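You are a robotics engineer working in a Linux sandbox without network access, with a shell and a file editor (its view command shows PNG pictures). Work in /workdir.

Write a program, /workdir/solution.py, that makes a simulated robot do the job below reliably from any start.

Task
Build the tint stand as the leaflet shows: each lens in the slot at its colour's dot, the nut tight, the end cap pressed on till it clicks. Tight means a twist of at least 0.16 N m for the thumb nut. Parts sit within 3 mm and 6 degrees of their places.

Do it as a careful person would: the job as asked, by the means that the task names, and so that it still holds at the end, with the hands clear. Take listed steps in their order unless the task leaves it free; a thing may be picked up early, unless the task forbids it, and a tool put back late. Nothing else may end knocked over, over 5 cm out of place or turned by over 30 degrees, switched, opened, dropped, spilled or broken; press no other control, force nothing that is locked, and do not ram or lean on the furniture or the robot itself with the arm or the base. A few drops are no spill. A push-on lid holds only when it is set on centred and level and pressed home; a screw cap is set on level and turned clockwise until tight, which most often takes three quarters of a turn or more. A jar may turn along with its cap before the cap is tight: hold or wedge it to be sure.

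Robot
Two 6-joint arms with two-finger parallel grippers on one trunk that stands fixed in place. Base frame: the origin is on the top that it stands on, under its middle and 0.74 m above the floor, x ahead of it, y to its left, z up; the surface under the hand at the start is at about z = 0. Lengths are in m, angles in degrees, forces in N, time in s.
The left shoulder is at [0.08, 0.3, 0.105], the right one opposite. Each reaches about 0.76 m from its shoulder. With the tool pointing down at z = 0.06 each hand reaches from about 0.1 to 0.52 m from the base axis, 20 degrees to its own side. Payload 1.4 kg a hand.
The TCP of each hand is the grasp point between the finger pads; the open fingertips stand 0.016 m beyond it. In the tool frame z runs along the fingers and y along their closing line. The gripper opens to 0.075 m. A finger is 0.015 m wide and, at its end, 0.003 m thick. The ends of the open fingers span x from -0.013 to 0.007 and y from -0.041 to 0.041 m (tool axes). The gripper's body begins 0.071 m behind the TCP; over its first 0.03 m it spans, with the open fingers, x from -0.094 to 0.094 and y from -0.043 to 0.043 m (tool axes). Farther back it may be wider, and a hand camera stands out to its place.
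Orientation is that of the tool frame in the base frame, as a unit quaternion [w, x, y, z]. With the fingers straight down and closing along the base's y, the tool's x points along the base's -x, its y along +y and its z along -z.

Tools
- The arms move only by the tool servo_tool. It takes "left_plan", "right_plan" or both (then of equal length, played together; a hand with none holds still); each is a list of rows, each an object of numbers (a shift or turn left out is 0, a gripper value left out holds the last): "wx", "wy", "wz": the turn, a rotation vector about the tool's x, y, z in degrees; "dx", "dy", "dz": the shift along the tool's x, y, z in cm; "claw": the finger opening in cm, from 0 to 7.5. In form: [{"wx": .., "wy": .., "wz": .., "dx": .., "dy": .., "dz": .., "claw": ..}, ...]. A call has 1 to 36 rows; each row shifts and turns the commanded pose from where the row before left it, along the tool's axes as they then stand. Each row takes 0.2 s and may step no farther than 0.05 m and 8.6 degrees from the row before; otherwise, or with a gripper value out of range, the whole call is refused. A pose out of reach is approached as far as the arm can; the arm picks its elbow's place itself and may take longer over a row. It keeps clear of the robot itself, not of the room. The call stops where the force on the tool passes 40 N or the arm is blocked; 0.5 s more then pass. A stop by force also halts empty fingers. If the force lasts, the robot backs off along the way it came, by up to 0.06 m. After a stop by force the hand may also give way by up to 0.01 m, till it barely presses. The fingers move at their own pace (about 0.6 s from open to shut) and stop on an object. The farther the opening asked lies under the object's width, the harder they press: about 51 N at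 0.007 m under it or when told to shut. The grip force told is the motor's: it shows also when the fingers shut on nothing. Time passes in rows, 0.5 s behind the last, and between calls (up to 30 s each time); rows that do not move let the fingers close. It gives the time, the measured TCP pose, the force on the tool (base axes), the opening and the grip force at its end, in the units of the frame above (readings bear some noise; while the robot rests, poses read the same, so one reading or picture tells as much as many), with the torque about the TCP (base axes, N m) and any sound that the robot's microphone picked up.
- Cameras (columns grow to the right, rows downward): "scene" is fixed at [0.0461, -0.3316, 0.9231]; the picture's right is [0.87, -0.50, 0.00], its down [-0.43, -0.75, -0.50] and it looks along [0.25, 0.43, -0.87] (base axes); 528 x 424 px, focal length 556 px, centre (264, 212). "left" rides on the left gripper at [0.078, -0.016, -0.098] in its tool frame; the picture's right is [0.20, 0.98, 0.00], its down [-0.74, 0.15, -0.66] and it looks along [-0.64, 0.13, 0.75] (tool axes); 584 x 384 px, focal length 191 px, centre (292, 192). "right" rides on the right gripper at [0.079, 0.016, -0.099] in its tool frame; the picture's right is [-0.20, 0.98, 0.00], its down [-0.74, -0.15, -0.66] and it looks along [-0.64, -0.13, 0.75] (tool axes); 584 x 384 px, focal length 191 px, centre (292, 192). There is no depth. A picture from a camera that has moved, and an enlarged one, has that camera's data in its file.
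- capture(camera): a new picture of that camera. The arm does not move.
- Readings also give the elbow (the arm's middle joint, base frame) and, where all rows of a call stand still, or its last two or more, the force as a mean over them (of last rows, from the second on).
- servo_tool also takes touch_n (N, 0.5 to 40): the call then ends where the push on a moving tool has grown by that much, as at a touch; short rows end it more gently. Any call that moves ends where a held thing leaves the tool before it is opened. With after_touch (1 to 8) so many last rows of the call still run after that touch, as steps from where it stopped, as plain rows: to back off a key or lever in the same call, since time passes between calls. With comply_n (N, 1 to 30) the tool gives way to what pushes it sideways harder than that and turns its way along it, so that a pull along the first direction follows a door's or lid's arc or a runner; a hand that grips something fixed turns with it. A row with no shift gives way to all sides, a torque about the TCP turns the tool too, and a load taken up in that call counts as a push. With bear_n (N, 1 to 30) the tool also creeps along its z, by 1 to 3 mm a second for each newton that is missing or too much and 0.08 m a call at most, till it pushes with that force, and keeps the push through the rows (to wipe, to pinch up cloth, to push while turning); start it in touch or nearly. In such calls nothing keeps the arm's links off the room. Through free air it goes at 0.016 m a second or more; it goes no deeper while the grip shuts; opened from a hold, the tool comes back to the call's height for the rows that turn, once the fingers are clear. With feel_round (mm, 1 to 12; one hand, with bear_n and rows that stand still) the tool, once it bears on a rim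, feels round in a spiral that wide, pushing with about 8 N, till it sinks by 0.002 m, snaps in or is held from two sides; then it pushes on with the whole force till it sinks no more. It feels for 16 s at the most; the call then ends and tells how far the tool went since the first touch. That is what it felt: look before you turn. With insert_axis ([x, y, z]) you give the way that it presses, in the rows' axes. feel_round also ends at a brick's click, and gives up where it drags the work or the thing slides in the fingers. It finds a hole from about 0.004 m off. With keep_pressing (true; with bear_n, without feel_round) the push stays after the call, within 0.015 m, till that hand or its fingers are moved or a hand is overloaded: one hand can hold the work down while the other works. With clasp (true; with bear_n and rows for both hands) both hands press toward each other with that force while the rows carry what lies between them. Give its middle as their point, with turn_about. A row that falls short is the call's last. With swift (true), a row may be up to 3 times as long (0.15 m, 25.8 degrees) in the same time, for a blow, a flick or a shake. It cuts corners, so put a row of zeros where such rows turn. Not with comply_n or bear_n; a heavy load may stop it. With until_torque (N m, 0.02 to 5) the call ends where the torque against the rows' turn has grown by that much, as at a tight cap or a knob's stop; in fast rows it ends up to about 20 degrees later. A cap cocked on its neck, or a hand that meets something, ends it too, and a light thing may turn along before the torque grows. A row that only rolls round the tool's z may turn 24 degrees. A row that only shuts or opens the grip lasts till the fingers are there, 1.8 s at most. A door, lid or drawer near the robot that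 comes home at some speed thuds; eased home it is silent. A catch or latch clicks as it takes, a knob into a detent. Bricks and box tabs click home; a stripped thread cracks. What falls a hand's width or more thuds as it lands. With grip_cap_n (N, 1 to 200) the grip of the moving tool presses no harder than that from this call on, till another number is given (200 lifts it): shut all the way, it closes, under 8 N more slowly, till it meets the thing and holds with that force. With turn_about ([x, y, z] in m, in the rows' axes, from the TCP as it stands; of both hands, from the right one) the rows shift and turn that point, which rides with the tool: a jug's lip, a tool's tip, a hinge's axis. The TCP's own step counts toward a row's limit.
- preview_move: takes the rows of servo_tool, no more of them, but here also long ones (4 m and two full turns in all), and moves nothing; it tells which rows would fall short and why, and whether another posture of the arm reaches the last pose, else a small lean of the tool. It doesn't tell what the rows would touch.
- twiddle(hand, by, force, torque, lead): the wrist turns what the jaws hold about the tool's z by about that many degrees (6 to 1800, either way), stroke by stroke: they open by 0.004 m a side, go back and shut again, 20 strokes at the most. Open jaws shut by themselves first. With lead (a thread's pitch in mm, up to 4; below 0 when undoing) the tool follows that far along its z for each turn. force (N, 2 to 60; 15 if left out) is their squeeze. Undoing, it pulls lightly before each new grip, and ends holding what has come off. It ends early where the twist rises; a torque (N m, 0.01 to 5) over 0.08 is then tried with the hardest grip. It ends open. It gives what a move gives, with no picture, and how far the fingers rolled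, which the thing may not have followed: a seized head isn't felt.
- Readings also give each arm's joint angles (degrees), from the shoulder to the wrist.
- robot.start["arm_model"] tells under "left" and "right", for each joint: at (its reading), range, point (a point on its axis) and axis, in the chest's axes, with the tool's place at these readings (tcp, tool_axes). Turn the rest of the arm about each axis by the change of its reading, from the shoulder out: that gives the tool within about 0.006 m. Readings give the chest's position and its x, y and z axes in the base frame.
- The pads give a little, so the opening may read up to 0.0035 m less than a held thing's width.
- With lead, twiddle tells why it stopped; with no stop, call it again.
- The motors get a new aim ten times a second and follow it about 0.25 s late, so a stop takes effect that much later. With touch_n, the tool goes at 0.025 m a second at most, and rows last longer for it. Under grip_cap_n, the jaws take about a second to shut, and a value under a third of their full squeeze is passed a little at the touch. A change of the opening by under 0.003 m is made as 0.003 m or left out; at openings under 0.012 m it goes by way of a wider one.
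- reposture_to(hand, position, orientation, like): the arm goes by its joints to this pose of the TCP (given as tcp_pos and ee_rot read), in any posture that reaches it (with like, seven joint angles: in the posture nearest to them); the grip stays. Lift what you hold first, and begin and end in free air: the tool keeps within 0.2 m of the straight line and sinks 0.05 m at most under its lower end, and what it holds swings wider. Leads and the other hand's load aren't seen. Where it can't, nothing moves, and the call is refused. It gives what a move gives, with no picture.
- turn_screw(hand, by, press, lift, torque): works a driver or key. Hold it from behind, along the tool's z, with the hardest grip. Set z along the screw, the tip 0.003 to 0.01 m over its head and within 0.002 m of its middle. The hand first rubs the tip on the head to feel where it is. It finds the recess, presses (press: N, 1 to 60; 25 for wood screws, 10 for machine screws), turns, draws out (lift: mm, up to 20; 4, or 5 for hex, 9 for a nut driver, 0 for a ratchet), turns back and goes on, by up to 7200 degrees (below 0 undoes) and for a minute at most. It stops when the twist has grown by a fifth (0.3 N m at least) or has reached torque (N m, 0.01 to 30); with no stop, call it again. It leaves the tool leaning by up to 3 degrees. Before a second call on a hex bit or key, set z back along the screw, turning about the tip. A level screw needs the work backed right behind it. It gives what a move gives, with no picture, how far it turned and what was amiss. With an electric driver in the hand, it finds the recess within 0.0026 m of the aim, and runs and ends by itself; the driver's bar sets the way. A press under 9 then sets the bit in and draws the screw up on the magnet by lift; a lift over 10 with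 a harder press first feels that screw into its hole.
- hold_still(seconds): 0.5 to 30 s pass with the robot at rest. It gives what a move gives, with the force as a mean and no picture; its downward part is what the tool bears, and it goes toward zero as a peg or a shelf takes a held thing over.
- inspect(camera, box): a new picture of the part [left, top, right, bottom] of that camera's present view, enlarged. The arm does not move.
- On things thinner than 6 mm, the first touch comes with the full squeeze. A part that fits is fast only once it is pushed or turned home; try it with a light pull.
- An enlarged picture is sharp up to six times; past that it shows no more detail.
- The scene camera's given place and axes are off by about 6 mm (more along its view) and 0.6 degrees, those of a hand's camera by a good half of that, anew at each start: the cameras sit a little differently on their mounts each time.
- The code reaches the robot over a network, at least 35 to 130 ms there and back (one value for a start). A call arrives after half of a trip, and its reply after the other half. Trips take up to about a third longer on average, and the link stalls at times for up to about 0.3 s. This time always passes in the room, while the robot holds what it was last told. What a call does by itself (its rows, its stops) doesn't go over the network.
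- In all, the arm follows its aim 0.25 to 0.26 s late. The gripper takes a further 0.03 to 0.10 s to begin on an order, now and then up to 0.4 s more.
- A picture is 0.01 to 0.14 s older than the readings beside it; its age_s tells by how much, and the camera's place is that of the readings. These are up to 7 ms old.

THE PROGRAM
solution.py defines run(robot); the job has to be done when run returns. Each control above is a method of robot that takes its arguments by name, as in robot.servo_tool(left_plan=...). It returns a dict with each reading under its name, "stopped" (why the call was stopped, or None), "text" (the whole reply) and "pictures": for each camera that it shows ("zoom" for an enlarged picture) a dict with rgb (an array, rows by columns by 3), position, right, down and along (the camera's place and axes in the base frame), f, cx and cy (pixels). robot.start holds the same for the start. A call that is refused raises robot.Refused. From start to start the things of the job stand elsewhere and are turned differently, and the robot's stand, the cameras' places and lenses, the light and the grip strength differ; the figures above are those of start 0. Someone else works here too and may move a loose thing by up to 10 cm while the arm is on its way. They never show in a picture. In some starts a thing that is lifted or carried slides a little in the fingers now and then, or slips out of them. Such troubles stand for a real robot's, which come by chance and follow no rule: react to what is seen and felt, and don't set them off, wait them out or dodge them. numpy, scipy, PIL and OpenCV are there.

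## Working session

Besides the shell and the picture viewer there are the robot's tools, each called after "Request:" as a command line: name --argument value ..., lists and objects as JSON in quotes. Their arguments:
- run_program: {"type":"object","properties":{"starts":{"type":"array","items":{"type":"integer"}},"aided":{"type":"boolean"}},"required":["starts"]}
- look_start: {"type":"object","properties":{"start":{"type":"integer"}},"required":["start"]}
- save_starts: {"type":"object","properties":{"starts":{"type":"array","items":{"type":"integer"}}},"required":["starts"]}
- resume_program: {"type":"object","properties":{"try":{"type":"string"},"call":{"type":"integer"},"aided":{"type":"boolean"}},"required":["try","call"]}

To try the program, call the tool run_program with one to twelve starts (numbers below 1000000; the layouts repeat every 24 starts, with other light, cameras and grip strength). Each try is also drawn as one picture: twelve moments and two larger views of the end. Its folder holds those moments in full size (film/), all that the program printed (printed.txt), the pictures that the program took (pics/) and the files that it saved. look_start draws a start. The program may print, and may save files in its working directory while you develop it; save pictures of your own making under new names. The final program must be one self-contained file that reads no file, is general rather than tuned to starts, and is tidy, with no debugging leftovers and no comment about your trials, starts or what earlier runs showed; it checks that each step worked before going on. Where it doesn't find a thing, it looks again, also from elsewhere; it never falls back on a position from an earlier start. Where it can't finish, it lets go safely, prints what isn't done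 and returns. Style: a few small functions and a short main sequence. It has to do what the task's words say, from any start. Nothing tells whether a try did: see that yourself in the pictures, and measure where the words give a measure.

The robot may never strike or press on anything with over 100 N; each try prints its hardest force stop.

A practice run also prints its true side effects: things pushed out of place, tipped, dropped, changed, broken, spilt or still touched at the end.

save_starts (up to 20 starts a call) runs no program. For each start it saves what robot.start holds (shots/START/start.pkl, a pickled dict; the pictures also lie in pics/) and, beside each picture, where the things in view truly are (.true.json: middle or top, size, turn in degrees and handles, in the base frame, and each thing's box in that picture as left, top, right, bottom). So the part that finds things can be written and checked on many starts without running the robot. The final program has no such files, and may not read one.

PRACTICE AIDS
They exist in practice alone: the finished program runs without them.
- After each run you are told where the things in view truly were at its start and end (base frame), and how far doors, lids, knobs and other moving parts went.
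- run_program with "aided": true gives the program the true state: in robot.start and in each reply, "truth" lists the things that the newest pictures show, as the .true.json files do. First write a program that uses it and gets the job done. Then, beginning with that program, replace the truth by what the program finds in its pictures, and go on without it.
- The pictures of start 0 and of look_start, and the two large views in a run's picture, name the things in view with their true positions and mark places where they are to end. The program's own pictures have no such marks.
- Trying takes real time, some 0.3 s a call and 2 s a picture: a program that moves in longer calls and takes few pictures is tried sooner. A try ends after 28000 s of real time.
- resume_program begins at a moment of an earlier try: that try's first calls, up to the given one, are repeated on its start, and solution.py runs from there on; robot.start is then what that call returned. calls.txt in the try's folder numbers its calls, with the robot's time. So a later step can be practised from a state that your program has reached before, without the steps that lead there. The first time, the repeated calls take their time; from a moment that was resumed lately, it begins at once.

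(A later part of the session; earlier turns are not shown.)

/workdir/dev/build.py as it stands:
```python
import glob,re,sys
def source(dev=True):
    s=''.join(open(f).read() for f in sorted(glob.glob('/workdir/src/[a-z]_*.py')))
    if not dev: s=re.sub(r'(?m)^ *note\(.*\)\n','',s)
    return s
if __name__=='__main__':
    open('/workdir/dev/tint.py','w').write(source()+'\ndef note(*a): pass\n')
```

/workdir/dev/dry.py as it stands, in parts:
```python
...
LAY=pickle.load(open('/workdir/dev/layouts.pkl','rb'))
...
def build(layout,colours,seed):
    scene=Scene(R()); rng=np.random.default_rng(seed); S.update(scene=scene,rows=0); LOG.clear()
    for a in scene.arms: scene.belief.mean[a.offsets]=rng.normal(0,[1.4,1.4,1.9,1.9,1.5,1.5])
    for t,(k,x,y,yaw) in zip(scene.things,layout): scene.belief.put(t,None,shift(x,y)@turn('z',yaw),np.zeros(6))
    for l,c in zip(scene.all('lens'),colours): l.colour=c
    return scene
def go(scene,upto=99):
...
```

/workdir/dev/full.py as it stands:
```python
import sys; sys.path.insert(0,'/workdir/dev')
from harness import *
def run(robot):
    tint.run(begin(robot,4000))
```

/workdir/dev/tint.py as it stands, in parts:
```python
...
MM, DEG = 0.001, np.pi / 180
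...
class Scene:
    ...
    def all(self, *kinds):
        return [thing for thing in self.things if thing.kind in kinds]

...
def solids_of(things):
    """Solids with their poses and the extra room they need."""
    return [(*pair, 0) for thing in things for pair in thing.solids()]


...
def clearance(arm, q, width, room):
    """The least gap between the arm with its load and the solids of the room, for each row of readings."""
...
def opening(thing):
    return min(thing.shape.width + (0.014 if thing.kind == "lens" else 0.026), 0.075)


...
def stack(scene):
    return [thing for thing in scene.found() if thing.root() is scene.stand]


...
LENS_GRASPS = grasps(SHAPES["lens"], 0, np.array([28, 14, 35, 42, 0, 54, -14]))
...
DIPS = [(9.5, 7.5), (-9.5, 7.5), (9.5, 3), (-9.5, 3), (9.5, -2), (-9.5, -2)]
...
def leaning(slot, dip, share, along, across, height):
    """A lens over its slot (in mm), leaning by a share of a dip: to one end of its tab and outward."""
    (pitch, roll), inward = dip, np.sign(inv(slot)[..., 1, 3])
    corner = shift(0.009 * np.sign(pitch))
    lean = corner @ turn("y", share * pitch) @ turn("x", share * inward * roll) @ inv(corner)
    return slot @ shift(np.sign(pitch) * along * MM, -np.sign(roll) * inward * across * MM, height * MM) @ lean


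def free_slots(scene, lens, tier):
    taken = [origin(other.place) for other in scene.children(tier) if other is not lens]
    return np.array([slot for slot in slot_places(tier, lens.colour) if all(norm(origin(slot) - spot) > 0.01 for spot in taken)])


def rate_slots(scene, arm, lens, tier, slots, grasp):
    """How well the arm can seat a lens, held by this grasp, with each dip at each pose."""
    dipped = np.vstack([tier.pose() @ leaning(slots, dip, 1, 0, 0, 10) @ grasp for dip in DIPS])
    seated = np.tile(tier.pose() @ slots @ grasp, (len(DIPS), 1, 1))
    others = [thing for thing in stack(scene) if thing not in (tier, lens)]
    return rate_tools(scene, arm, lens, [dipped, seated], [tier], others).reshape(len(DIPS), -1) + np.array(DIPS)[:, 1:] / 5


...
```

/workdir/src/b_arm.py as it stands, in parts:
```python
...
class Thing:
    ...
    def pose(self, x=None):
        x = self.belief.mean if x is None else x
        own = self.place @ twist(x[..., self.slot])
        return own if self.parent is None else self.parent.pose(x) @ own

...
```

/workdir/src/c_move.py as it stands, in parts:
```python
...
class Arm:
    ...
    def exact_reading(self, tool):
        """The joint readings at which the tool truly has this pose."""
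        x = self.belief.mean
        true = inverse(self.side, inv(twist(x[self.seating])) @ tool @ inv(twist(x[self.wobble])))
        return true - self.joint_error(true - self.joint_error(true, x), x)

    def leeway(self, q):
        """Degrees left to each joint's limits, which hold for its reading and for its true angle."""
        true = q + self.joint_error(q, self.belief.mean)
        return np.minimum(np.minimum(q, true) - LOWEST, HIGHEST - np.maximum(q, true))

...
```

```bash
cd /workdir && cat > tmp.py <<'EOF'
import sys; sys.path.insert(0,'dev')
from dry import *
scene=build(*LAY[1],1); print(go(scene,13))
tier=scene.all('small tier')[0]
for colour in 'brown','grey':
  lens=[l for l in scene.all('lens') if l.colour==colour][0]
  slots=free_slots(scene,lens,tier)
  for arm in scene.arms:
    for k,g in enumerate(LENS_GRASPS):
        s=rate_slots(scene,arm,lens,tier,slots,g)
        j=s.max(0).argmax()
        if s.max()>-np.inf:
            d=s[:,j].argmax()
            tools=np.array([tier.pose()@leaning(slots[j],DIPS[d],1,0,0,10)@g,tier.pose()@slots[j]@g])
            q=arm.exact_reading(tools)
            gaps={str(t):round(float(clearance(arm,q,opening(lens),solids_of([t])).min()/MM),1) for t in stack(scene) if t not in(tier,lens)}
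            print(colour,arm.name,[28,14,35,42,0,54,-14][k],j,DIPS[d],s.max().round(1),arm.leeway(q).min(0).round(0),{a:b for a,b in gaps.items() if b<5})
EOF
python3 tmp.py
```

```text
ok
brown left 28 2 (9.5, 7.5) -2.6 [80. 85. 71. 24. 73. 90.] {'stand': -3.4}
brown left 14 2 (-9.5, 7.5) -3.0 [82. 84. 66. 17. 80. 92.] {'stand': -4.7}
brown left 35 2 (9.5, 7.5) -2.1 [82. 80. 64. 32. 69. 90.] {'stand': -1.7}
brown left 42 2 (9.5, 7.5) -1.4 [84. 75. 56. 40. 64. 90.] {'stand': 0.2}
brown left 54 2 (9.5, 7.5) -0.8 [88. 67. 44. 53. 56. 89.] {}
brown right 28 3 (9.5, 7.5) -2.6 [80. 85. 71. 26. 74. 91.] {'stand': -3.4}
brown right 14 3 (-9.5, 7.5) -3.0 [82. 84. 66. 20. 82. 92.] {'stand': -4.7}
brown right 35 3 (9.5, 7.5) -2.0 [81. 80. 64. 34. 70. 90.] {'stand': -1.7}
brown right 42 3 (9.5, 7.5) -1.4 [84. 75. 56. 42. 65. 91.] {'stand': 0.2}
brown right 0 3 (-9.5, 7.5) -3.9 [79. 94. 49.  4. 84. 95.] {'stand': -5.4}
brown right 54 3 (9.5, 7.5) -0.8 [88. 67. 44. 55. 57. 90.] {}
grey left 28 0 (-9.5, 7.5) -3.7 [73. 96. 52.  6. 50. 46.] {'stand': -3.4}
grey left 14 3 (-9.5, 7.5) -3.3 [89. 83. 67. 13. 72. 61.] {'stand': -4.7}
grey left 35 0 (-9.5, 7.5) -3.5 [70. 98. 57.  9. 43. 44.] {'stand': -1.7}
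grey left 42 0 (-9.5, 7.5) -3.6 [67. 98. 61. 12. 36. 42.] {'stand': 0.2}
grey left 0 3 (-9.5, 7.5) -4.1 [96. 91. 58.  4. 85. 67.] {'stand': -5.4}
grey left -14 2 (9.5, 7.5) -2.9 [71. 78. 60. 15. 67.  8.] {'stand': 3.2}
grey right 28 3 (-9.5, 7.5) -3.6 [73. 96. 52.  8. 50. 45.] {'stand': -3.4}
grey right 14 0 (-9.5, 7.5) -3.2 [88. 84. 67. 15. 72. 61.] {'stand': -4.7}
grey right 35 3 (-9.5, 7.5) -3.4 [70. 98. 57. 12. 43. 43.] {'stand': -1.7}
grey right 42 3 (-9.5, 7.5) -3.5 [67. 99. 61. 14. 36. 41.] {'stand': 0.2}
grey right 0 0 (-9.5, 7.5) -3.8 [95. 91. 58.  6. 85. 66.] {'stand': -5.4}
grey right -14 1 (9.5, 7.5) -2.9 [71. 78. 60. 17. 67.  9.] {}
```

```bash
cd /workdir && cp dev/full.py solution.py && python3 dev/build.py && rm -rf src_054 && cp -r src src_054
```

```text
(no output)
```

Request:
run_program --starts '[24,25,27,28]' --aided true

```text
start 24: the program ran to its end; ended at 2115 s after 1126 calls; force stops 0; side effects: none; picture: runs/054_start24/film.png
truly, at the start (base frame, m): spindle base middle [0.302, 0.169, 0.1], turned 143.0 degrees; foot collar middle [0.24, 0.038, 0.007], turned -78.0 degrees; sample lens middle [0.488, -0.188, 0.031], turned -88.0 degrees; sample lens middle [0.423, 0.321, 0.031], turned -65.0 degrees; sample lens middle [0.439, -0.131, 0.031], turned -88.0 degrees; sample lens middle [0.442, 0.394, 0.031], turned -65.0 degrees; sample lens middle [0.485, -0.072, 0.031], turned -88.0 degrees; sample lens middle [0.374, 0.427, 0.031], turned -65.0 degrees; sample lens middle [0.44, -0.189, 0.031], turned -88.0 degrees; sample lens middle [0.418, 0.447, 0.031], turned -65.0 degrees; large tier middle [0.157, 0.471, 0.015], turned 115.0 degrees; sample lens middle [0.437, -0.073, 0.031], turned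 -88.0 degrees; sample lens middle [0.398, 0.374, 0.031], turned -65.0 degrees; sample lens middle [0.466, 0.341, 0.031], turned -65.0 degrees; sample lens middle [0.487, -0.13, 0.031], turned -88.0 degrees; small tier middle [0.119, 0.084, 0.015], turned 65.0 degrees
truly, at the end (base frame, m): spindle base middle [0.261, 0.004, 0.1], turned -177.0 degrees; foot collar middle [0.261, 0.005, 0.021], turned -77.0 degrees; sample lens middle [0.218, 0.045, 0.057], turned -133.0 degrees; sample lens middle [0.201, 0.002, 0.057], turned -88.0 degrees; sample lens middle [0.221, -0.04, 0.057], turned -42.0 degrees; sample lens middle [0.264, -0.056, 0.057], turned -178.0 degrees; sample lens middle [0.306, -0.037, 0.057], turned -133.0 degrees; sample lens middle [0.322, 0.007, 0.057], turned -89.0 degrees; sample lens middle [0.302, 0.048, 0.057], turned -41.0 degrees; large tier middle [0.262, 0.004, 0.043], turned -178.0 degrees; sample lens middle [0.263, -0.027, 0.115], turned 2.0 degrees; sample lens middle [0.294, 0.005, 0.115], turned -88.0 degrees; sample lens middle [0.261, 0.035, 0.115], turned 4.0 degrees; sample lens middle [0.231, 0.002, 0.115], turned -87.0 degrees; small tier middle [0.262, 0.004, 0.101], turned -178.0 degrees; tier spacer middle [0.262, 0.003, 0.13], turned 145.0 degrees
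The tint stand is built.

start 25: the program ran to its end; ended at 1856 s after 962 calls; force stops 0; side effects: none; picture: runs/054_start25/film.png
truly, at the start (base frame, m): spindle base middle [0.35, -0.125, 0.1], turned 56.0 degrees; foot collar middle [0.366, 0.015, 0.007], turned -4.0 degrees; sample lens middle [0.468, -0.404, 0.031], turned -113.0 degrees; sample lens middle [0.44, 0.039, 0.031], turned -86.0 degrees; sample lens middle [0.446, -0.332, 0.031], turned -113.0 degrees; sample lens middle [0.484, 0.1, 0.031], turned -86.0 degrees; sample lens middle [0.512, -0.297, 0.031], turned -113.0 degrees; sample lens middle [0.432, 0.154, 0.031], turned -86.0 degrees; sample lens middle [0.423, -0.386, 0.031], turned -113.0 degrees; sample lens middle [0.48, 0.158, 0.031], turned -86.0 degrees; large tier middle [0.249, 0.206, 0.015], turned -17.0 degrees; sample lens middle [0.468, -0.279, 0.031], turned -113.0 degrees; sample lens middle [0.436, 0.096, 0.031], turned -86.0 degrees; sample lens middle [0.488, 0.042, 0.031], turned -86.0 degrees; sample lens middle [0.49, -0.351, 0.031], turned -113.0 degrees; small tier middle [0.18, -0.348, 0.015], turned 78.0 degrees
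truly, at the end (base frame, m): spindle base middle [0.244, -0.002, 0.1], turned 1.0 degrees; foot collar middle [0.243, -0.002, 0.021], turned 9.0 degrees; sample lens middle [0.247, -0.061, 0.057], turned -179.0 degrees; sample lens middle [0.288, -0.042, 0.057], turned -134.0 degrees; sample lens middle [0.304, 0.001, 0.057], turned -89.0 degrees; sample lens middle [0.242, 0.058, 0.057], turned -177.0 degrees; sample lens middle [0.2, 0.039, 0.057], turned -134.0 degrees; sample lens middle [0.184, -0.004, 0.057], turned -87.0 degrees; sample lens middle [0.205, -0.044, 0.057], turned -42.0 degrees; large tier middle [0.244, -0.001, 0.043], turned 3.0 degrees; sample lens middle [0.244, 0.029, 0.115], turned -179.0 degrees; sample lens middle [0.212, -0.002, 0.115], turned -90.0 degrees; sample lens middle [0.244, -0.033, 0.115], turned 0.0 degrees; sample lens middle [0.275, -0.002, 0.115], turned -90.0 degrees; small tier middle [0.244, -0.002, 0.101], turned 0.0 degrees; tier spacer middle [0.244, -0.002, 0.072], turned 22.0 degrees
The tint stand is built.

start 27: the program ran to its end; ended at 1945 s after 1000 calls; force stops 0; side effects: none; picture: runs/054_start27/film.png
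truly, at the start (base frame, m): spindle base middle [0.295, -0.071, 0.1], turned -3.0 degrees; foot collar middle [0.319, -0.29, 0.007], turned -61.0 degrees; sample lens middle [0.548, -0.361, 0.031], turned -77.0 degrees; sample lens middle [0.413, 0.236, 0.031], turned -91.0 degrees; sample lens middle [0.488, -0.316, 0.031], turned -77.0 degrees; sample lens middle [0.463, 0.293, 0.031], turned -91.0 degrees; sample lens middle [0.521, -0.248, 0.031], turned -77.0 degrees; sample lens middle [0.416, 0.352, 0.031], turned -91.0 degrees; sample lens middle [0.501, -0.372, 0.031], turned -77.0 degrees; sample lens middle [0.464, 0.351, 0.031], turned -91.0 degrees; large tier middle [0.259, 0.164, 0.015], turned -15.0 degrees; sample lens middle [0.474, -0.259, 0.031], turned -77.0 degrees; sample lens middle [0.415, 0.294, 0.031], turned -91.0 degrees; sample lens middle [0.461, 0.235, 0.031], turned -91.0 degrees; sample lens middle [0.534, -0.304, 0.031], turned -77.0 degrees; small tier middle [0.184, -0.31, 0.015], turned 13.0 degrees
truly, at the end (base frame, m): spindle base middle [0.251, -0.008, 0.1], turned -4.0 degrees; sample lens middle [0.248, -0.068, 0.057], turned -4.0 degrees; sample lens middle [0.291, -0.052, 0.057], turned -138.0 degrees; sample lens middle [0.31, -0.01, 0.057], turned 87.0 degrees; sample lens middle [0.294, 0.033, 0.057], turned 133.0 degrees; sample lens middle [0.253, 0.054, 0.057], turned -2.0 degrees; sample lens middle [0.21, 0.036, 0.057], turned 43.0 degrees; sample lens middle [0.19, -0.006, 0.057], turned 88.0 degrees; sample lens middle [0.206, -0.049, 0.057], turned 133.0 degrees; large tier middle [0.25, -0.008, 0.043], turned -2.0 degrees; sample lens middle [0.248, -0.041, 0.115], turned -4.0 degrees; sample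 lens middle [0.22, -0.006, 0.115], turned -94.0 degrees; sample lens middle [0.252, 0.023, 0.115], turned -4.0 degrees; sample lens middle [0.282, -0.01, 0.115], turned 86.0 degrees; small tier middle [0.251, -0.008, 0.101], turned -4.0 degrees; tier spacer middle [0.25, -0.009, 0.13], turned -27.0 degrees
The tint stand is built.

start 28: the program ran to its end; ended at 1916 s after 999 calls; force stops 0; side effects: none; picture: runs/054_start28/film.png
truly, at the start (base frame, m): spindle base middle [0.253, -0.028, 0.1], turned -26.0 degrees; foot collar middle [0.208, -0.376, 0.007], turned 92.0 degrees; sample lens middle [0.48, -0.341, 0.031], turned -93.0 degrees; sample lens middle [0.413, 0.153, 0.031], turned -101.0 degrees; sample lens middle [0.435, -0.281, 0.031], turned -93.0 degrees; sample lens middle [0.471, 0.2, 0.031], turned -101.0 degrees; sample lens middle [0.485, -0.225, 0.031], turned -93.0 degrees; sample lens middle [0.436, 0.266, 0.031], turned -101.0 degrees; sample lens middle [0.432, -0.339, 0.031], turned -93.0 degrees; sample lens middle [0.483, 0.257, 0.031], turned -101.0 degrees; large tier middle [0.234, 0.218, 0.015], turned -138.0 degrees; sample lens middle [0.437, -0.223, 0.031], turned -93.0 degrees; sample lens middle [0.424, 0.209, 0.031], turned -101.0 degrees; sample lens middle [0.46, 0.143, 0.031], turned -101.0 degrees; sample lens middle [0.483, -0.283, 0.031], turned -93.0 degrees; small tier middle [0.198, -0.206, 0.015], turned -34.0 degrees
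truly, at the end (base frame, m): spindle base middle [0.24, -0.004, 0.1], turned -2.0 degrees; sample lens middle [0.241, -0.064, 0.057], turned 0.0 degrees; sample lens middle [0.282, -0.044, 0.057], turned -134.0 degrees; sample lens middle [0.302, -0.003, 0.057], turned -89.0 degrees; sample lens middle [0.282, 0.04, 0.057], turned -43.0 degrees; sample lens middle [0.24, 0.056, 0.057], turned -180.0 degrees; sample lens middle [0.197, 0.038, 0.057], turned 45.0 degrees; sample lens middle [0.18, -0.005, 0.057], turned 92.0 degrees; sample lens middle [0.199, -0.047, 0.057], turned 136.0 degrees; large tier middle [0.24, -0.004, 0.043], turned 1.0 degrees; sample lens middle [0.24, -0.035, 0.115], turned 178.0 degrees; sample lens middle [0.209, -0.003, 0.115], turned -90.0 degrees; sample lens middle [0.241, 0.029, 0.115], turned 0.0 degrees; sample lens middle [0.271, -0.004, 0.115], turned -90.0 degrees; small tier middle [0.24, -0.004, 0.101], turned 0.0 degrees; tier spacer middle [0.24, -0.003, 0.13], turned 21.0 degrees
The tint stand is built.
```

```bash
cd /workdir; for k in 24 25 27 28; do echo == $k; grep -E '!!|PECK|SEATED|FELT|heard|cap at|lens choice [01]' runs/054_start$k/log.txt | cut -c1-190; done | head -230
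```

```text
== 24
[231 412s] !! Trouble in pick the collar is not where it was
[231 412s] !! trouble the collar is not where it was
[290 522s] heard: thud
[349 639s] lens choice 0 0 0 -4.8
[376 682s] PECK (-9.5, 3) [ 0.2031 -0.188   0.2261  1.233   0.0194 -0.3437] [4.1, -3.4, 4.0]
[381 692s] SEATED True [-0.0216 -0.2975  0.0613  0.4394 -0.094  -0.0704] [('spind', -177.0), ('large', -175.0)] [0]
[381 692s] lens choice 1 0 0 -3.4
[410 740s] PECK (9.5, 7.5) [-0.3685  0.3964  0.4521  0.0257  0.0446 -1.4849] [1.5, 1.2, 2.3]
[415 749s] SEATED True [ 0.0103 -0.0741  0.0511  1.7829  0.0583 -1.0605] [('spind', -177.0), ('large', -174.0)] [2, 0]
[415 749s] lens choice 0 1 0 -4.2
[441 794s] PECK (9.5, 7.5) [-0.1744  0.224   0.2768 -0.6372  0.0716  1.0532] [2.4, -5.0, 3.6]
[446 806s] SEATED True [-0.0553  0.1826  0.056  -0.2613 -0.1741  0.5754] [('spind', -177.0), ('large', -174.0)] [0, 0, 0]
[446 806s] lens choice 1 0 0 -3.4
[472 846s] PECK (9.5, 7.5) [-0.5884 -0.1047  0.5257  0.0292 -0.1023  1.2011] [0.5, 2.4, 1.3]
[477 856s] SEATED True [ 0.1139  0.3145 -0.0184  5.0776  0.0954 -0.1814] [('spind', -177.0), ('large', -175.0)] [5, 0, 0]
[477 856s] lens choice 0 0 0 -3.3
[498 887s] PECK (9.5, 7.5) [ 1.6906 -1.9514 10.4306  0.5811 -3.0253  6.745 ] [-1.0, 1.7, 14.2]
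[508 905s] PECK (-9.5, 7.5) [ 3.956  -0.1981 10.0152  0.0597 -2.1052  2.1364] [-3.6, 5.2, 12.2]
[516 920s] PECK (9.5, 7.5) [ 0.8636 -1.6346 10.2102 -0.3428 -1.3244  1.3934] [-3.2, 3.9, 18.5]
[524 935s] PECK (-9.5, 7.5) [ 8.5257 -0.1754 10.2062 -0.0393 -2.5227  0.8278] [-3.6, 4.8, 13.7]
[538 956s] PECK (9.5, 7.5) [-0.0736 -0.3543  0.136   0.0542 -0.099   0.0206] [3.1, -2.3, 1.9]
[549 969s] SEATED True [-0.019   0.0116  0.0479  0.0629 -0.0736  1.7511] [('spind', -177.0), ('large', -175.0)] [5, 0, 0, 0, 0]
[549 969s] lens choice 1 0 0 -3.5
[571 1001s] PECK (9.5, 7.5) [ 2.34   -0.3751  9.8594 -1.79   -1.8945 -2.5954] [0.7, 0.1, 10.3]
[579 1016s] PECK (-9.5, 7.5) [ 0.4632  0.2572  0.4225 -0.2959 -0.195  -0.1716] [1.0, -0.5, 2.1]
[590 1028s] SEATED True [ 0.0042  0.0621  0.028  -0.6892 -0.0016 -1.01  ] [('spind', -177.0), ('large', -175.0)] [0, 0, 0, 0, 0]
[590 1028s] lens choice 0 0 0 -3.6
[611 1058s] PECK (9.5, 7.5) [-0.1773  0.2925  0.4168  0.0245  0.7708 -0.3988] [-2.9, 3.5, -1.5]
[616 1067s] SEATED True [-0.0523  0.0349  0.0257 -0.0001 -0.1902 -0.455 ] [('spind', -177.0), ('large', -174.0)] [0, 0, 0, 0, 0, 0, 0]
[616 1067s] lens choice 1 0 0 -3.6
[641 1111s] PECK (-9.5, 7.5) [ 2.5638 -1.3349 10.4001  1.4402 -2.0902  2.7494] [-1.1, 2.9, 12.2]
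[651 1129s] PECK (9.5, 7.5) [-0.2116 -0.186   0.352   1.0182 -0.1799  1.0358] [1.6, 5.2, 2.5]
[660 1151s] SEATED True [-0.0252 -0.1104  0.0591  0.5043 -0.0924  1.6009] [('spind', -177.0), ('large', -177.0)] [0, 0, 0, 0, 0, 0, 0]
[720 1255s] lens choice 1 5 0 -4.4
[744 1292s] PECK (9.5, 7.5) [ 3.1947 -0.7812 10.127  -0.0045 -2.4585  9.4838] [-1.1, -2.5, 5.0]
[754 1310s] PECK (-9.5, 7.5) [ 5.9238 -0.948  10.7651  0.0227 -2.7803  4.0714] [-1.7, -2.9, 2.3]
[765 1327s] PECK (9.5, 7.5) [ 0.4158  0.3058  0.5352 -0.0803 -0.0283 -0.5687] [1.7, 3.3, 1.6]
[776 1339s] SEATED True [-0.0452 -0.1671  0.0232  0.0816 -0.2234  1.1584] [('spind', -177.0), ('large', -177.0), ('small', -175.0)] [0, 0, 0, 0, 0, 0, 0, 0]
[776 1339s] lens choice 0 3 0 -4.7
[800 1376s] PECK (9.5, 7.5) [ 1.0764 -0.4946  0.0349  0.2726 -0.1405 -0.0237] [2.7, -2.8, 2.6]
[805 1384s] SEATED True [ 0.0141 -0.2574  0.0308  0.124   0.038   0.1017] [('spind', -177.0), ('large', -178.0), ('small', -175.0)] [0, 0, 0, 0, 0, 0, 0, 0, 0]
[805 1384s] lens choice 0 3 0 -5.4
[835 1438s] PECK (9.5, 7.5) [ 3.5156 -1.1059  9.9372 -1.6345 -2.4355 -2.0836] [-2.7, -1.5, 10.3]
[845 1456s] PECK (-9.5, 7.5) [ 0.1056  0.5852 -0.281  -5.0995  0.6194 -1.6303] [0.6, -2.2, -0.1]
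[857 1480s] SEATED True [-0.0106 -0.1701  0.8152 -5.7976 -0.4872 -0.5371] [('spind', -177.0), ('large', -177.0), ('small', -175.0)] [0, 0, 0, 0, 0, 0, 0, 0, 5, 5, 0]
[857 1480s] lens choice 0 6 0 -5.7
[882 1530s] PECK (-9.5, 7.5) [-0.6084 -0.3834  0.6397 -1.1269  0.3998  1.4652] [-0.2, 1.3, 2.6]
[887 1541s] SEATED True [-0.0968 -0.0207  0.0183 -0.2516 -0.3668  1.2483] [('spind', -177.0), ('large', -177.0), ('small', -177.0)] [0, 0, 0, 0, 0, 0, 0, 0, 5, 0, 0]
[966 1669s] FELT [ 0.7802 -1.0065 -0.0298] False stopped in row 3 (right hand): it sank and bears again, or is held from two sides; the commanded pose is now the measured one
[1116 2088s] heard: snap
[1118 2088s] FELT [ 0.7577 -0.9068  1.5802] True stopped in row 3 (right hand): it sank and bears again, or is held from two sides; the commanded pose is now the measured one
[1126 2114s] cap at 0.19063137146861076 True
== 25
[202 344s] heard: thud
[232 396s] lens choice 0 0 0 -3.6
[256 434s] PECK (9.5, 7.5) [-0.1405 -0.0529  0.3334 -0.1291  0.0151 -1.199 ] [-3.7, 1.5, -0.8]
[261 444s] SEATED True [-0.0186 -0.0214  0.0323  0.0336 -0.0796 -0.8815] [('spind', 0.0), ('large', 1.0)] [0]
[261 444s] lens choice 1 0 0 -3.6
[285 498s] PECK (-9.5, 7.5) [ 0.5076 -0.3206  0.2902  0.4954 -0.078   0.4571] [0.9, 5.5, 1.8]
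[291 518s] SEATED True [ 0.1212 -0.2052  0.0475  0.3422  0.4138  0.4012] [('spind', 0.0), ('large', 1.0)] [0, 0]
[291 518s] lens choice 0 0 0 -3.2
[321 564s] PECK (9.5, 7.5) [-0.3792 -0.1531  0.324   0.0924  0.2786  0.5516] [3.5, -2.2, 2.5]
[326 573s] SEATED True [-0.0176  0.049   0.0615  0.0334 -0.0381  0.4587] [('spind', 0.0), ('large', 0.0)] [0, 0, 0]
[326 573s] lens choice 1 0 0 -3.5
[349 609s] PECK (9.5, 7.5) [-0.4725  0.0865  0.4206 -1.0119  0.0559 -0.9986] [3.2, 3.5, 2.6]
[354 618s] SEATED True [ 0.0031  0.1001  0.0406 -0.114  -0.0178 -0.8062] [('spind', 0.0), ('large', 2.0)] [0, 0, 0, 0]
[354 618s] lens choice 0 1 0 -4.1
[379 660s] PECK (9.5, 7.5) [-0.2414 -0.1513  0.2238  0.0785  0.2423  0.6055] [1.5, -4.9, 2.5]
[384 672s] SEATED True [-0.0299  0.1707  0.0309 -2.8447 -0.1313  0.0521] [('spind', 0.0), ('large', 1.0)] [0, 0, 0, 0, 4]
[384 672s] lens choice 1 0 0 -3.4
[408 711s] PECK (9.5, 7.5) [-1.8455 -2.4362 10.4829  0.9151 -1.7581  6.3477] [-2.0, -2.6, 17.4]
[417 727s] PECK (-9.5, 7.5) [ 4.1419 -1.7468 10.3177 -0.5296 -1.2354  1.9349] [-2.0, -5.0, 18.2]
[431 750s] PECK (9.5, 7.5) [ 2.5158 -2.3135  9.9058  0.2637 -1.2381  0.9726] [-2.8, -4.8, 19.6]
[441 768s] PECK (-9.5, 7.5) [ 0.8244 -0.496   0.1585 -0.5747 -0.1177  0.3296] [-3.0, -2.4, -0.9]
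[452 781s] SEATED True [-0.0752 -0.1306  0.0288 -2.2638 -0.2997  0.7305] [('spind', 0.0), ('large', 2.0)] [0, 0, 0, 0, 3, 4]
[452 781s] lens choice 1 0 0 -3.1
[476 816s] PECK (9.5, 7.5) [-0.2947 -0.0453  0.4793 -0.228  -0.1535 -1.114 ] [2.7, 2.3, 1.9]
[481 824s] SEATED True [-0.0483 -0.0754  0.0595  0.1244 -0.1896 -0.5241] [('spind', 0.0), ('large', 3.0)] [0, 0, 0, 0, 0, 0, 4]
[481 824s] lens choice 1 1 0 -3.7
[509 866s] PECK (9.5, 7.5) [-0.4517  0.5504  0.6487  0.334   0.1642 -0.648 ] [0.5, -1.4, 1.0]
[517 877s] SEATED True [ 0.0099 -0.0477  0.0551 -0.1113  0.0294 -1.3899] [('spind', 0.0), ('large', 2.0)] [0, 0, 0, 0, 0, 0, 0, 5]
[598 1028s] lens choice 0 5 0 -4.3
[623 1067s] PECK (9.5, 7.5) [ 0.3361 -0.3707  1.0543  0.2656  0.3373  0.3149] [2.4, -2.6, 1.6]
[628 1075s] SEATED True [ 0.0345 -0.1566  0.0153  0.1154  0.124   0.1087] [('spind', 0.0), ('large', 2.0), ('small', 1.0)] [0, 0, 0, 0, 0, 0, 0, 5, 0]
[628 1075s] lens choice 1 5 0 -4.5
[650 1107s] PECK (9.5, 7.5) [ 1.1619 -0.0589  0.1537 -0.9193 -0.1189  0.9375] [2.4, 2.2, 1.8]
[655 1115s] SEATED True [-0.0412  0.1489  0.0367 -0.09   -0.193  -0.0323] [('spind', 0.0), ('large', 2.0), ('small', 1.0)] [0, 0, 0, 0, 0, 0, 0, 5, 0, 0]
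[655 1115s] lens choice 0 0 0 -6.0
[681 1164s] PECK (-9.5, 7.5) [ 0.2599  0.1443  0.3403 -0.4002 -0.3091  0.1234] [0.6, -6.4, 2.4]
[687 1185s] SEATED True [ 0.1015  0.1204  0.0456 -0.1737  0.3787 -0.0624] [('spind', 0.0), ('large', 2.0), ('small', 0.0)] [0, 0, 0, 0, 0, 0, 0, 5, 0, 0, 0]
[687 1185s] lens choice 1 0 0 -6.0
[713 1229s] PECK (-9.5, 7.5) [ 0.4611 -0.056   0.3007  0.9241 -0.2705  0.1196] [0.8, 4.7, 4.6]
[719 1244s] SEATED True [ 0.1358 -0.1165  0.0499  0.4135  0.3612  0.3208] [('spind', 0.0), ('large', 2.0), ('small', 0.0)] [0, 0, 0, 0, 0, 0, 0, 5, 0, 0, 0, 0]
[806 1401s] FELT [-0.4957  1.1431 -0.0785] False None
[952 1828s] heard: snap
[954 1828s] FELT [-0.5189  0.7684  1.6251] True stopped in row 3 (right hand): it sank and bears again, or is held from two sides; the commanded pose is now the measured one
[962 1855s] cap at 0.19053417196299013 True
== 27
[160 279s] heard: thud
[215 369s] lens choice 0 0 0 -3.7
[241 421s] PECK (9.5, 7.5) [-0.4638 -0.4259  1.0273 -0.3865  0.126  -0.7215] [-3.8, 2.4, -1.7]
[246 431s] SEATED True [-0.0551 -0.2337  0.0431  0.1019 -0.1917 -0.549 ] [('spind', -4.0), ('large', -3.0)] [0]
[246 431s] lens choice 1 0 0 -3.8
[277 488s] PECK (-9.5, 7.5) [ 0.3748 -0.3552  0.3944  0.3563 -0.3062  0.1193] [0.4, 5.9, 2.9]
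[283 506s] SEATED True [ 0.1874 -0.0773 -0.1722 -3.2564  0.5397  0.2677] [('spind', -4.0), ('large', -4.0)] [4, 0]
[283 506s] lens choice 0 0 0 -3.3
[310 554s] PECK (9.5, 7.5) [-0.2078 -0.3437  0.3726  0.0965 -0.1149  0.6335] [3.5, -2.5, 1.7]
[315 563s] SEATED True [-0.0193  0.239   0.0552 -3.0407 -0.133  -0.1046] [('spind', -4.0), ('large', -5.0)] [4, 5, 0]
[315 563s] lens choice 1 0 0 -3.4
[339 608s] PECK (9.5, 7.5) [ 0.0513 -0.1161  0.4993 -1.5677 -0.2566 -1.2609] [3.6, 3.2, 1.4]
[344 616s] SEATED True [ 0.0457  0.0089  0.0392 -0.7008  0.1878 -0.6588] [('spind', -4.0), ('large', -3.0)] [0, 0, 5, 0]
[344 616s] lens choice 0 1 0 -3.9
[374 671s] PECK (9.5, 7.5) [-0.3187  0.4197  0.1168 -0.047   0.3034 -0.3832] [1.4, -4.7, 2.3]
[379 684s] SEATED True [-0.0352  0.1951  0.0241 -0.1325 -0.1772 -0.3772] [('spind', -4.0), ('large', -3.0)] [0, 0, 5, 0, 0]
[379 684s] lens choice 1 0 0 -3.3
[401 728s] PECK (9.5, 7.5) [-0.2662 -0.438   0.4011  0.1449 -0.22    0.5166] [-0.2, 2.6, 1.7]
[406 738s] SEATED True [ 0.1939  0.3991  0.0136  5.4054  0.2533 -0.618 ] [('spind', -4.0), ('large', -3.0)] [0, 0, 5, 0, 5, 0]
[406 738s] lens choice 0 0 0 -5.0
[433 778s] PECK (-9.5, 3) [ 0.1288 -0.2517  0.2693 -0.0164 -0.1524 -1.1256] [5.3, -4.3, 2.4]
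[438 787s] SEATED True [ 0.0227 -0.2277  0.0341  0.07    0.0911 -0.7094] [('spind', -4.0), ('large', -2.0)] [0, 0, 0, 5, 0, 0, 0]
[438 787s] lens choice 1 0 0 -4.0
[464 830s] PECK (9.5, 7.5) [-0.4458  0.4055  0.6564  0.1624  0.2278 -1.4461] [-0.3, -2.7, -0.4]
[472 841s] SEATED True [-0.1194 -0.0562  0.0437 -0.049  -0.44   -1.5845] [('spind', -4.0), ('large', -2.0)] [0, 0, 0, 0, 5, 0, 0, 0]
[515 914s] !! Trouble in pick the right arm was stopped: stopped in row 6 (right hand): the held thing left the tool; the commanded pose is now the measured one
[515 914s] !! Trouble in carry_to the right arm was stopped: stopped in row 6 (right hand): the held thing left the tool; the commanded pose is now the measured one
[515 914s] !! trouble the right arm was stopped: stopped in row 6 (right hand): the held thing left the tool; the commanded pose is now the measured one
[605 1093s] lens choice 0 0 0 -5.2
[629 1128s] PECK (9.5, 7.5) [ 0.7845  0.1241 -0.3949 -0.4742  0.2322  0.5251] [1.6, -2.7, 2.8]
[634 1136s] SEATED True [ 0.1179  0.145   0.0045 -0.2162  0.4438  0.347 ] [('spind', -4.0), ('large', -2.0), ('small', -4.0)] [0, 0, 0, 0, 5, 0, 0, 0, 0]
[634 1136s] lens choice 1 0 0 -5.5
[661 1183s] PECK (9.5, 7.5) [ 0.1255  0.002   0.7705 -0.3915  0.2979 -0.1197] [4.1, 3.2, 2.6]
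[666 1191s] SEATED True [ 0.008   0.0276  0.0558  0.0103  0.011  -0.0736] [('spind', -4.0), ('large', -2.0), ('small', -3.0)] [0, 0, 0, 0, 5, 0, 0, 0, 0, 0]
[666 1191s] lens choice 0 1 0 -6.1
[688 1224s] PECK (-9.5, 7.5) [-0.4961  0.3098  0.4227  0.3401 -0.1197 -0.2307] [-2.5, 4.3, -3.4]
[693 1233s] SEATED True [-0.0358  0.0812  0.0293 -3.6333 -0.1289  0.2366] [('spind', -4.0), ('large', -2.0), ('small', -3.0)] [0, 0, 0, 0, 5, 0, 0, 0, 0, 5, 0]
[693 1233s] lens choice 1 1 0 -5.9
[720 1276s] PECK (9.5, 7.5) [-0.2591 -0.1914  0.2559 -0.5835  0.0891 -0.1225] [0.4, -1.7, 0.8]
[725 1285s] SEATED True [-0.0255 -0.1508  0.0083  3.4399 -0.0923 -0.2033] [('spind', -4.0), ('large', -2.0), ('small', -3.0)] [0, 0, 0, 0, 5, 0, 0, 0, 5, 0, 0, 0]
[796 1399s] !! Trouble in pick the right arm was stopped: stopped in row 6 (right hand): the held thing left the tool; the commanded pose is now the measured one
[796 1399s] !! trouble the right arm was stopped: stopped in row 6 (right hand): the held thing left the tool; the commanded pose is now the measured one
[839 1490s] FELT [-0.1792  0.4685 -0.1675] False None
[990 1918s] heard: snap
[992 1918s] FELT [0.2009 0.4172 1.6369] True stopped in row 3 (right hand): it sank and bears again, or is held from two sides; the commanded pose is now the measured one
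[1000 1945s] cap at 0.19064575779307785 True
== 28
[166 278s] heard: thud
[226 392s] lens choice 0 0 0 -3.7
[254 448s] PECK (9.5, 7.5) [-0.267   0.0378  0.6006 -0.7285  0.3572 -0.3738] [-3.6, 2.9, -1.6]
[259 458s] SEATED True [-0.0907 -0.0665  0.0502 -0.1002 -0.3572 -0.3848] [('spind', -1.0), ('large', 0.0)] [0]
[259 458s] lens choice 1 0 0 -3.7
[288 516s] PECK (-9.5, 7.5) [ 0.5047  0.0578  0.4873  0.4813 -0.2002 -0.8365] [1.7, 5.2, 2.0]
[294 535s] SEATED True [ 0.1503 -0.1515  0.0603  0.1439  0.6032 -0.5837] [('spind', -1.0), ('large', 0.0)] [0, 0]
[294 535s] lens choice 0 0 0 -3.3
[321 578s] PECK (9.5, 7.5) [-2.1402 -2.5255 10.587   0.375  -2.6929  7.5737] [-1.9, 3.7, 19.2]
[335 601s] PECK (-9.5, 7.5) [ 0.0031  1.2651 -0.2754  0.1186 -2.1681  0.3686] [-1.8, 3.9, -1.8]
[343 613s] SEATED True [-0.0331  0.0026  0.073   0.2508 -0.0945  0.8694] [('spind', -1.0), ('large', 0.0)] [0, 0, 0]
[343 613s] lens choice 1 0 0 -3.5
[368 651s] PECK (9.5, 7.5) [-0.6264  0.3056  0.4459 -0.6107  0.0736 -0.1621] [3.5, 3.2, 1.7]
[373 660s] SEATED True [-0.015  -0.1001  0.046   2.9327 -0.075  -0.0522] [('spind', -1.0), ('large', 0.0)] [4, 0, 0, 0]
[373 660s] lens choice 0 1 0 -4.1
[397 710s] PECK (9.5, 7.5) [ 0.1145  0.4271  0.3717 -0.2689  0.0673 -0.2939] [1.7, -5.5, 1.3]
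[403 724s] SEATED True [-0.0028  0.1805  0.0231 -0.2235 -0.0462 -0.0397] [('spind', -1.0), ('large', 0.0)] [4, 0, 0, 0, 0]
[403 724s] lens choice 1 0 0 -3.4
[427 770s] PECK (9.5, 7.5) [-0.4769 -0.2045  0.4841  0.4525  0.1121  0.2932] [1.9, 3.0, 2.8]
[432 779s] SEATED True [-0.0326 -0.2262  0.0291  0.2351 -0.1332  0.2764] [('spind', -1.0), ('large', 0.0)] [4, 0, 0, 0, 0, 0]
[432 779s] lens choice 1 2 0 -3.8
[459 820s] PECK (9.5, 7.5) [-0.2616 -0.5573  0.2388  0.1363  0.183  -0.7128] [3.3, 2.1, 1.4]
[464 828s] SEATED True [ 0.005   0.0684  0.2094 -3.606   0.0339  0.3607] [('spind', -1.0), ('large', 1.0)] [4, 4, 0, 0, 0, 0, 0]
[464 828s] lens choice 1 1 0 -3.9
[488 870s] PECK (9.5, 7.5) [-0.7439  0.4091  0.5589  0.2369  0.6061 -1.234 ] [1.9, 2.4, 2.0]
[493 879s] SEATED True [-0.0294 -0.0178  0.0429  0.0723 -0.1152 -0.7083] [('spind', -1.0), ('large', 1.0)] [0, 5, 4, 0, 0, 0, 0, 0]
[535 948s] !! Trouble in pick the left arm was stopped: stopped in row 7 (left hand): the held thing left the tool; the commanded pose is now the measured one
[535 948s] !! trouble the left arm was stopped: stopped in row 7 (left hand): the held thing left the tool; the commanded pose is now the measured one
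[537 952s] !! Trouble in park no free way for the left arm
[537 952s] !! Trouble in recover no free way for the left arm
[537 952s] !! trouble no free way for the left arm
[539 962s] !! Trouble in park no free way for the left arm
[539 962s] !! Trouble in recover no free way for the left arm
[539 962s] !! trouble no free way for the left arm
[598 1071s] lens choice 0 3 0 -4.9
[633 1122s] PECK (9.5, 7.5) [ 0.4029  0.4565  0.3587 -0.0094 -0.0721  0.6778] [1.5, -3.1, 3.1]
[638 1130s] SEATED True [ 0.0077  0.2862  0.012  -0.1824  0.073   0.5921] [('spind', -1.0), ('large', 2.0), ('small', -1.0)] [0, 5, 4, 0, 0, 0, 0, 0, 0]
[638 1130s] lens choice 1 3 0 -5.1
[663 1167s] PECK (9.5, 7.5) [-0.2834  0.4202  0.5698 -0.1416  0.0213  0.3486] [3.5, 3.4, 1.6]
[668 1175s] SEATED True [-0.0635  0.1605  0.0301  0.0292 -0.2469  0.066 ] [('spind', -1.0), ('large', 2.0), ('small', -1.0)] [0, 5, 4, 0, 0, 0, 0, 0, 0, 0]
[668 1175s] lens choice 0 6 0 -5.9
[697 1231s] PECK (9.5, 7.5) [-0.4427  0.0989  0.6966 -0.9575  0.4948  0.5182] [-2.4, 4.2, -1.2]
[702 1242s] SEATED True [-0.0923 -0.1084  0.0226  2.5826 -0.336  -0.2771] [('spind', -1.0), ('large', 1.0), ('small', -1.0)] [0, 5, 4, 0, 0, 0, 0, 0, 0, 4, 0]
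[702 1242s] lens choice 1 0 0 -6.3
[723 1274s] PECK (9.5, 7.5) [-0.0267  0.1161  0.1786 -0.1534  0.1437 -2.0739] [-1.7, -3.9, -1.6]
[728 1284s] SEATED True [ 0.1226 -0.0144  0.0043 -0.1324  0.4343 -1.2831] [('spind', -1.0), ('large', 2.0), ('small', 1.0)] [0, 5, 4, 0, 0, 0, 0, 0, 0, 0, 5, 0]
[841 1466s] FELT [-0.3276  0.1365  0.2189] False stopped in row 3 (right hand): it sank and bears again, or is held from two sides; the commanded pose is now the measured one
[989 1889s] heard: snap
[991 1889s] FELT [-0.4396 -0.221   1.474 ] True stopped in row 3 (right hand): it sank and bears again, or is held from two sides; the commanded pose is now the measured one
[999 1916s] cap at 0.19027883246305527 True
```

View /workdir/runs/054_start24/film.png

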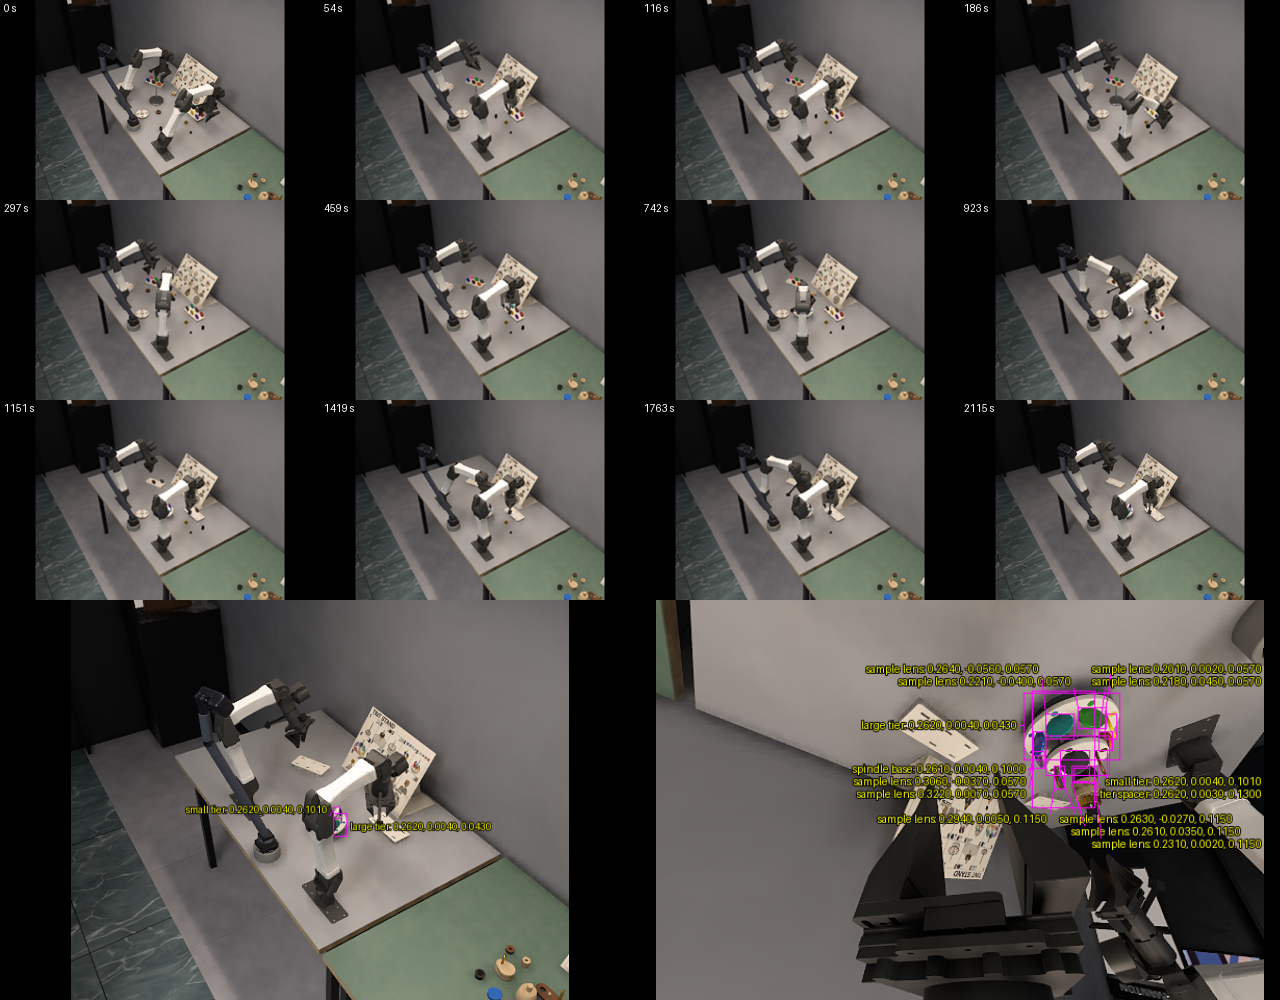

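```bash
cd /workdir && for k in 24 25 27 28; do grep CHECKPOINT runs/054_start$k/log.txt | tail -1; awk '{print $3}' runs/054_start$k/calls.txt | sort | uniq -c | sort -rn | head -4; done; head -5 runs/054_start24/calls.txt | cut -c1-200; nproc; sed -n '/^\[22[0-9] /,/^\[26[0-9] /p' runs/054_start24/log.txt | cut -c1-200 | head -50
```

```text
[1126 2114s] CHECKPOINT 1126 DONE cap real 2885 cpu 167
   1126 s
[962 1855s] CHECKPOINT 962 DONE cap real 2613 cpu 159
    962 s
[1000 1945s] CHECKPOINT 1000 DONE cap real 2659 cpu 142
   1000 s
[999 1916s] CHECKPOINT 999 DONE cap real 2607 cpu 164
    999 s
1 2.8 s servo_tool
2 7.0 s servo_tool
3 7.8 s servo_tool
4 7.9 s inspect
5 9.1 s servo_tool
2
[221 394s]   fit right stand 0.85 moved [-0.2 -0.3  0.   0.  -0.   0. ] err [-11.   -3.6  -0.4] dyaw -1 tilt 0 z [0.0, 0.199]
[224 397s]   fit right stand 0.77 moved [ 0. -0.  0.  0.  0. -0.] err [-11.   -3.5  -0.4] dyaw -1 tilt 0 z [0.0, 0.199]
[225 397s] park right
[226 402s] flat lead 26.27020596040915
[226 402s] stand at [0.25   0.0004 0.0001] 92.38322408919106
[226 402s] CHECKPOINT 226 DONE stand real 392 cpu 47
[226 402s]    stack [('spindle base', [0.261, 0.004, 0.1], -177.0, 0), ('large tier', [0.157, 0.471, 0.015], 115.0, 0), ('small tier', [0.119, 0.084, 0.015], 65.0, 0)]
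[226 402s] pick left collar
[229 409s]   fit left collar 0.98 moved [ 0.3  0.1  0.   0.  -0.   0.1] err [-10.4  -2.5  -0.1] dyaw 168 tilt 0 z [0.0, 0.014]
[231 412s]   fit left collar 0.1 moved [ 0.  0.  0. -0. -0. -0.] err [ -2.5 -62.4  -0.1] dyaw 169 tilt 0 z [0.0, 0.014]
[231 412s]   fit left collar 0.11 moved [-0.7 -1.4  0.  -0.   0.  -0.1] err [ -1.  -63.2  -0.1] dyaw 169 tilt 0 z [0.0, 0.014]
[231 412s]   fit left collar 0.13 moved [-6.1 -4.8  0.   0.  -0.  -0.2] err [  2.  -68.8  -0.1] dyaw 169 tilt 0 z [0.0, 0.014]
[231 412s] !! Trouble in pick the collar is not where it was
[231 412s] !! trouble the collar is not where it was
[231 412s] recover
[233 416s] park left
[234 423s] park right
[235 424s] check_stand
[236 424s]   fit left stand 0.88 moved [ 0.8 -0.6 -0.  -0.  -0.   1. ] err [-10.4  -2.7  -0.5] dyaw 0 tilt 0 z [0.0, 0.199]
[237 424s]   fit right stand 0.75 moved [-1.2  0.8 -0.   0.  -0.  -0. ] err [-11.1  -4.   -0.5] dyaw 0 tilt 0 z [0.0, 0.199]
[237 424s] survey
[242 437s]   fit left small tier 0.98 moved [0.  0.1 0.  0.  0.  0. ] err [-12.3  -2.    0. ] dyaw -0 tilt 0 z [0.0, 0.03]
[243 437s]   fit left rack 0.86 moved [ 0. -0. -0. -0. -0.  0.] 
[244 437s]   fit left stand 0.9 moved [0.3 1.2 0.  0.  0.  0.3] err [-12.3  -3.8  -0.5] dyaw 1 tilt 0 z [0.0, 0.199]
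[248 444s]   fit left small tier 0.98 moved [ 0.  -0.1  0.  -0.   0.  -0. ] err [-12.2  -2.3   0.1] dyaw -0 tilt 0 z [0.0, 0.03]
[249 444s]   fit left rack 0.86 moved [-0.  -0.1 -0.  -0.   0.   0. ] 
[250 444s]   fit left rack 0.93 moved [-0. -0. -0. -0. -0. -0.] 
[251 444s]   fit left stand 0.88 moved [ 0.   0.1  0.   0.  -0.   0.3] err [-12.3  -3.8  -0.5] dyaw 1 tilt 0 z [0.0, 0.199]
[256 459s]   fit left large tier 0.97 moved [ 0.1 -0.   0.   0.  -0.   0. ] err [-8.6 -0.8  0.1] dyaw -1 tilt 0 z [0.0, 0.03]
[257 459s]   fit left rack 0.87 moved [ 0. -0. -0. -0.  0.  0.] 
[258 459s]   fit left collar 0.97 moved [-0.4 -1.  -0.   0.   0.   0. ] err [-8.2 -2.2 -0.2] dyaw 82 tilt 0 z [0.0, 0.014]
[258 459s]   fit left drum 0.99 moved [-0.7 -0.4  0.  -0.   0.   0. ] err [-177.5  222.1   -0.1] dyaw -63 tilt 0 z [0.0, 0.026]
[258 459s]   fit left nut 0.43 moved [ 4.8  8.2 -0.  -0.   0.   0. ] 
[258 459s]   fit left cap 0.46 moved [ 1.  -1.4  0.  -0.   0.   0. ] 
[258 459s] small [0.295 0.383 0.   ] {'collar': 0.95, 'drum': 0.72}
[258 459s]   fit left collar 0.97 moved [-0.4 -1.  -0.   0.   0.   0. ] err [-8.2 -2.2 -0.2] dyaw 82 tilt 0 z [0.0, 0.014]
[258 459s] park left
[259 467s] park right
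[260 468s] park left
```

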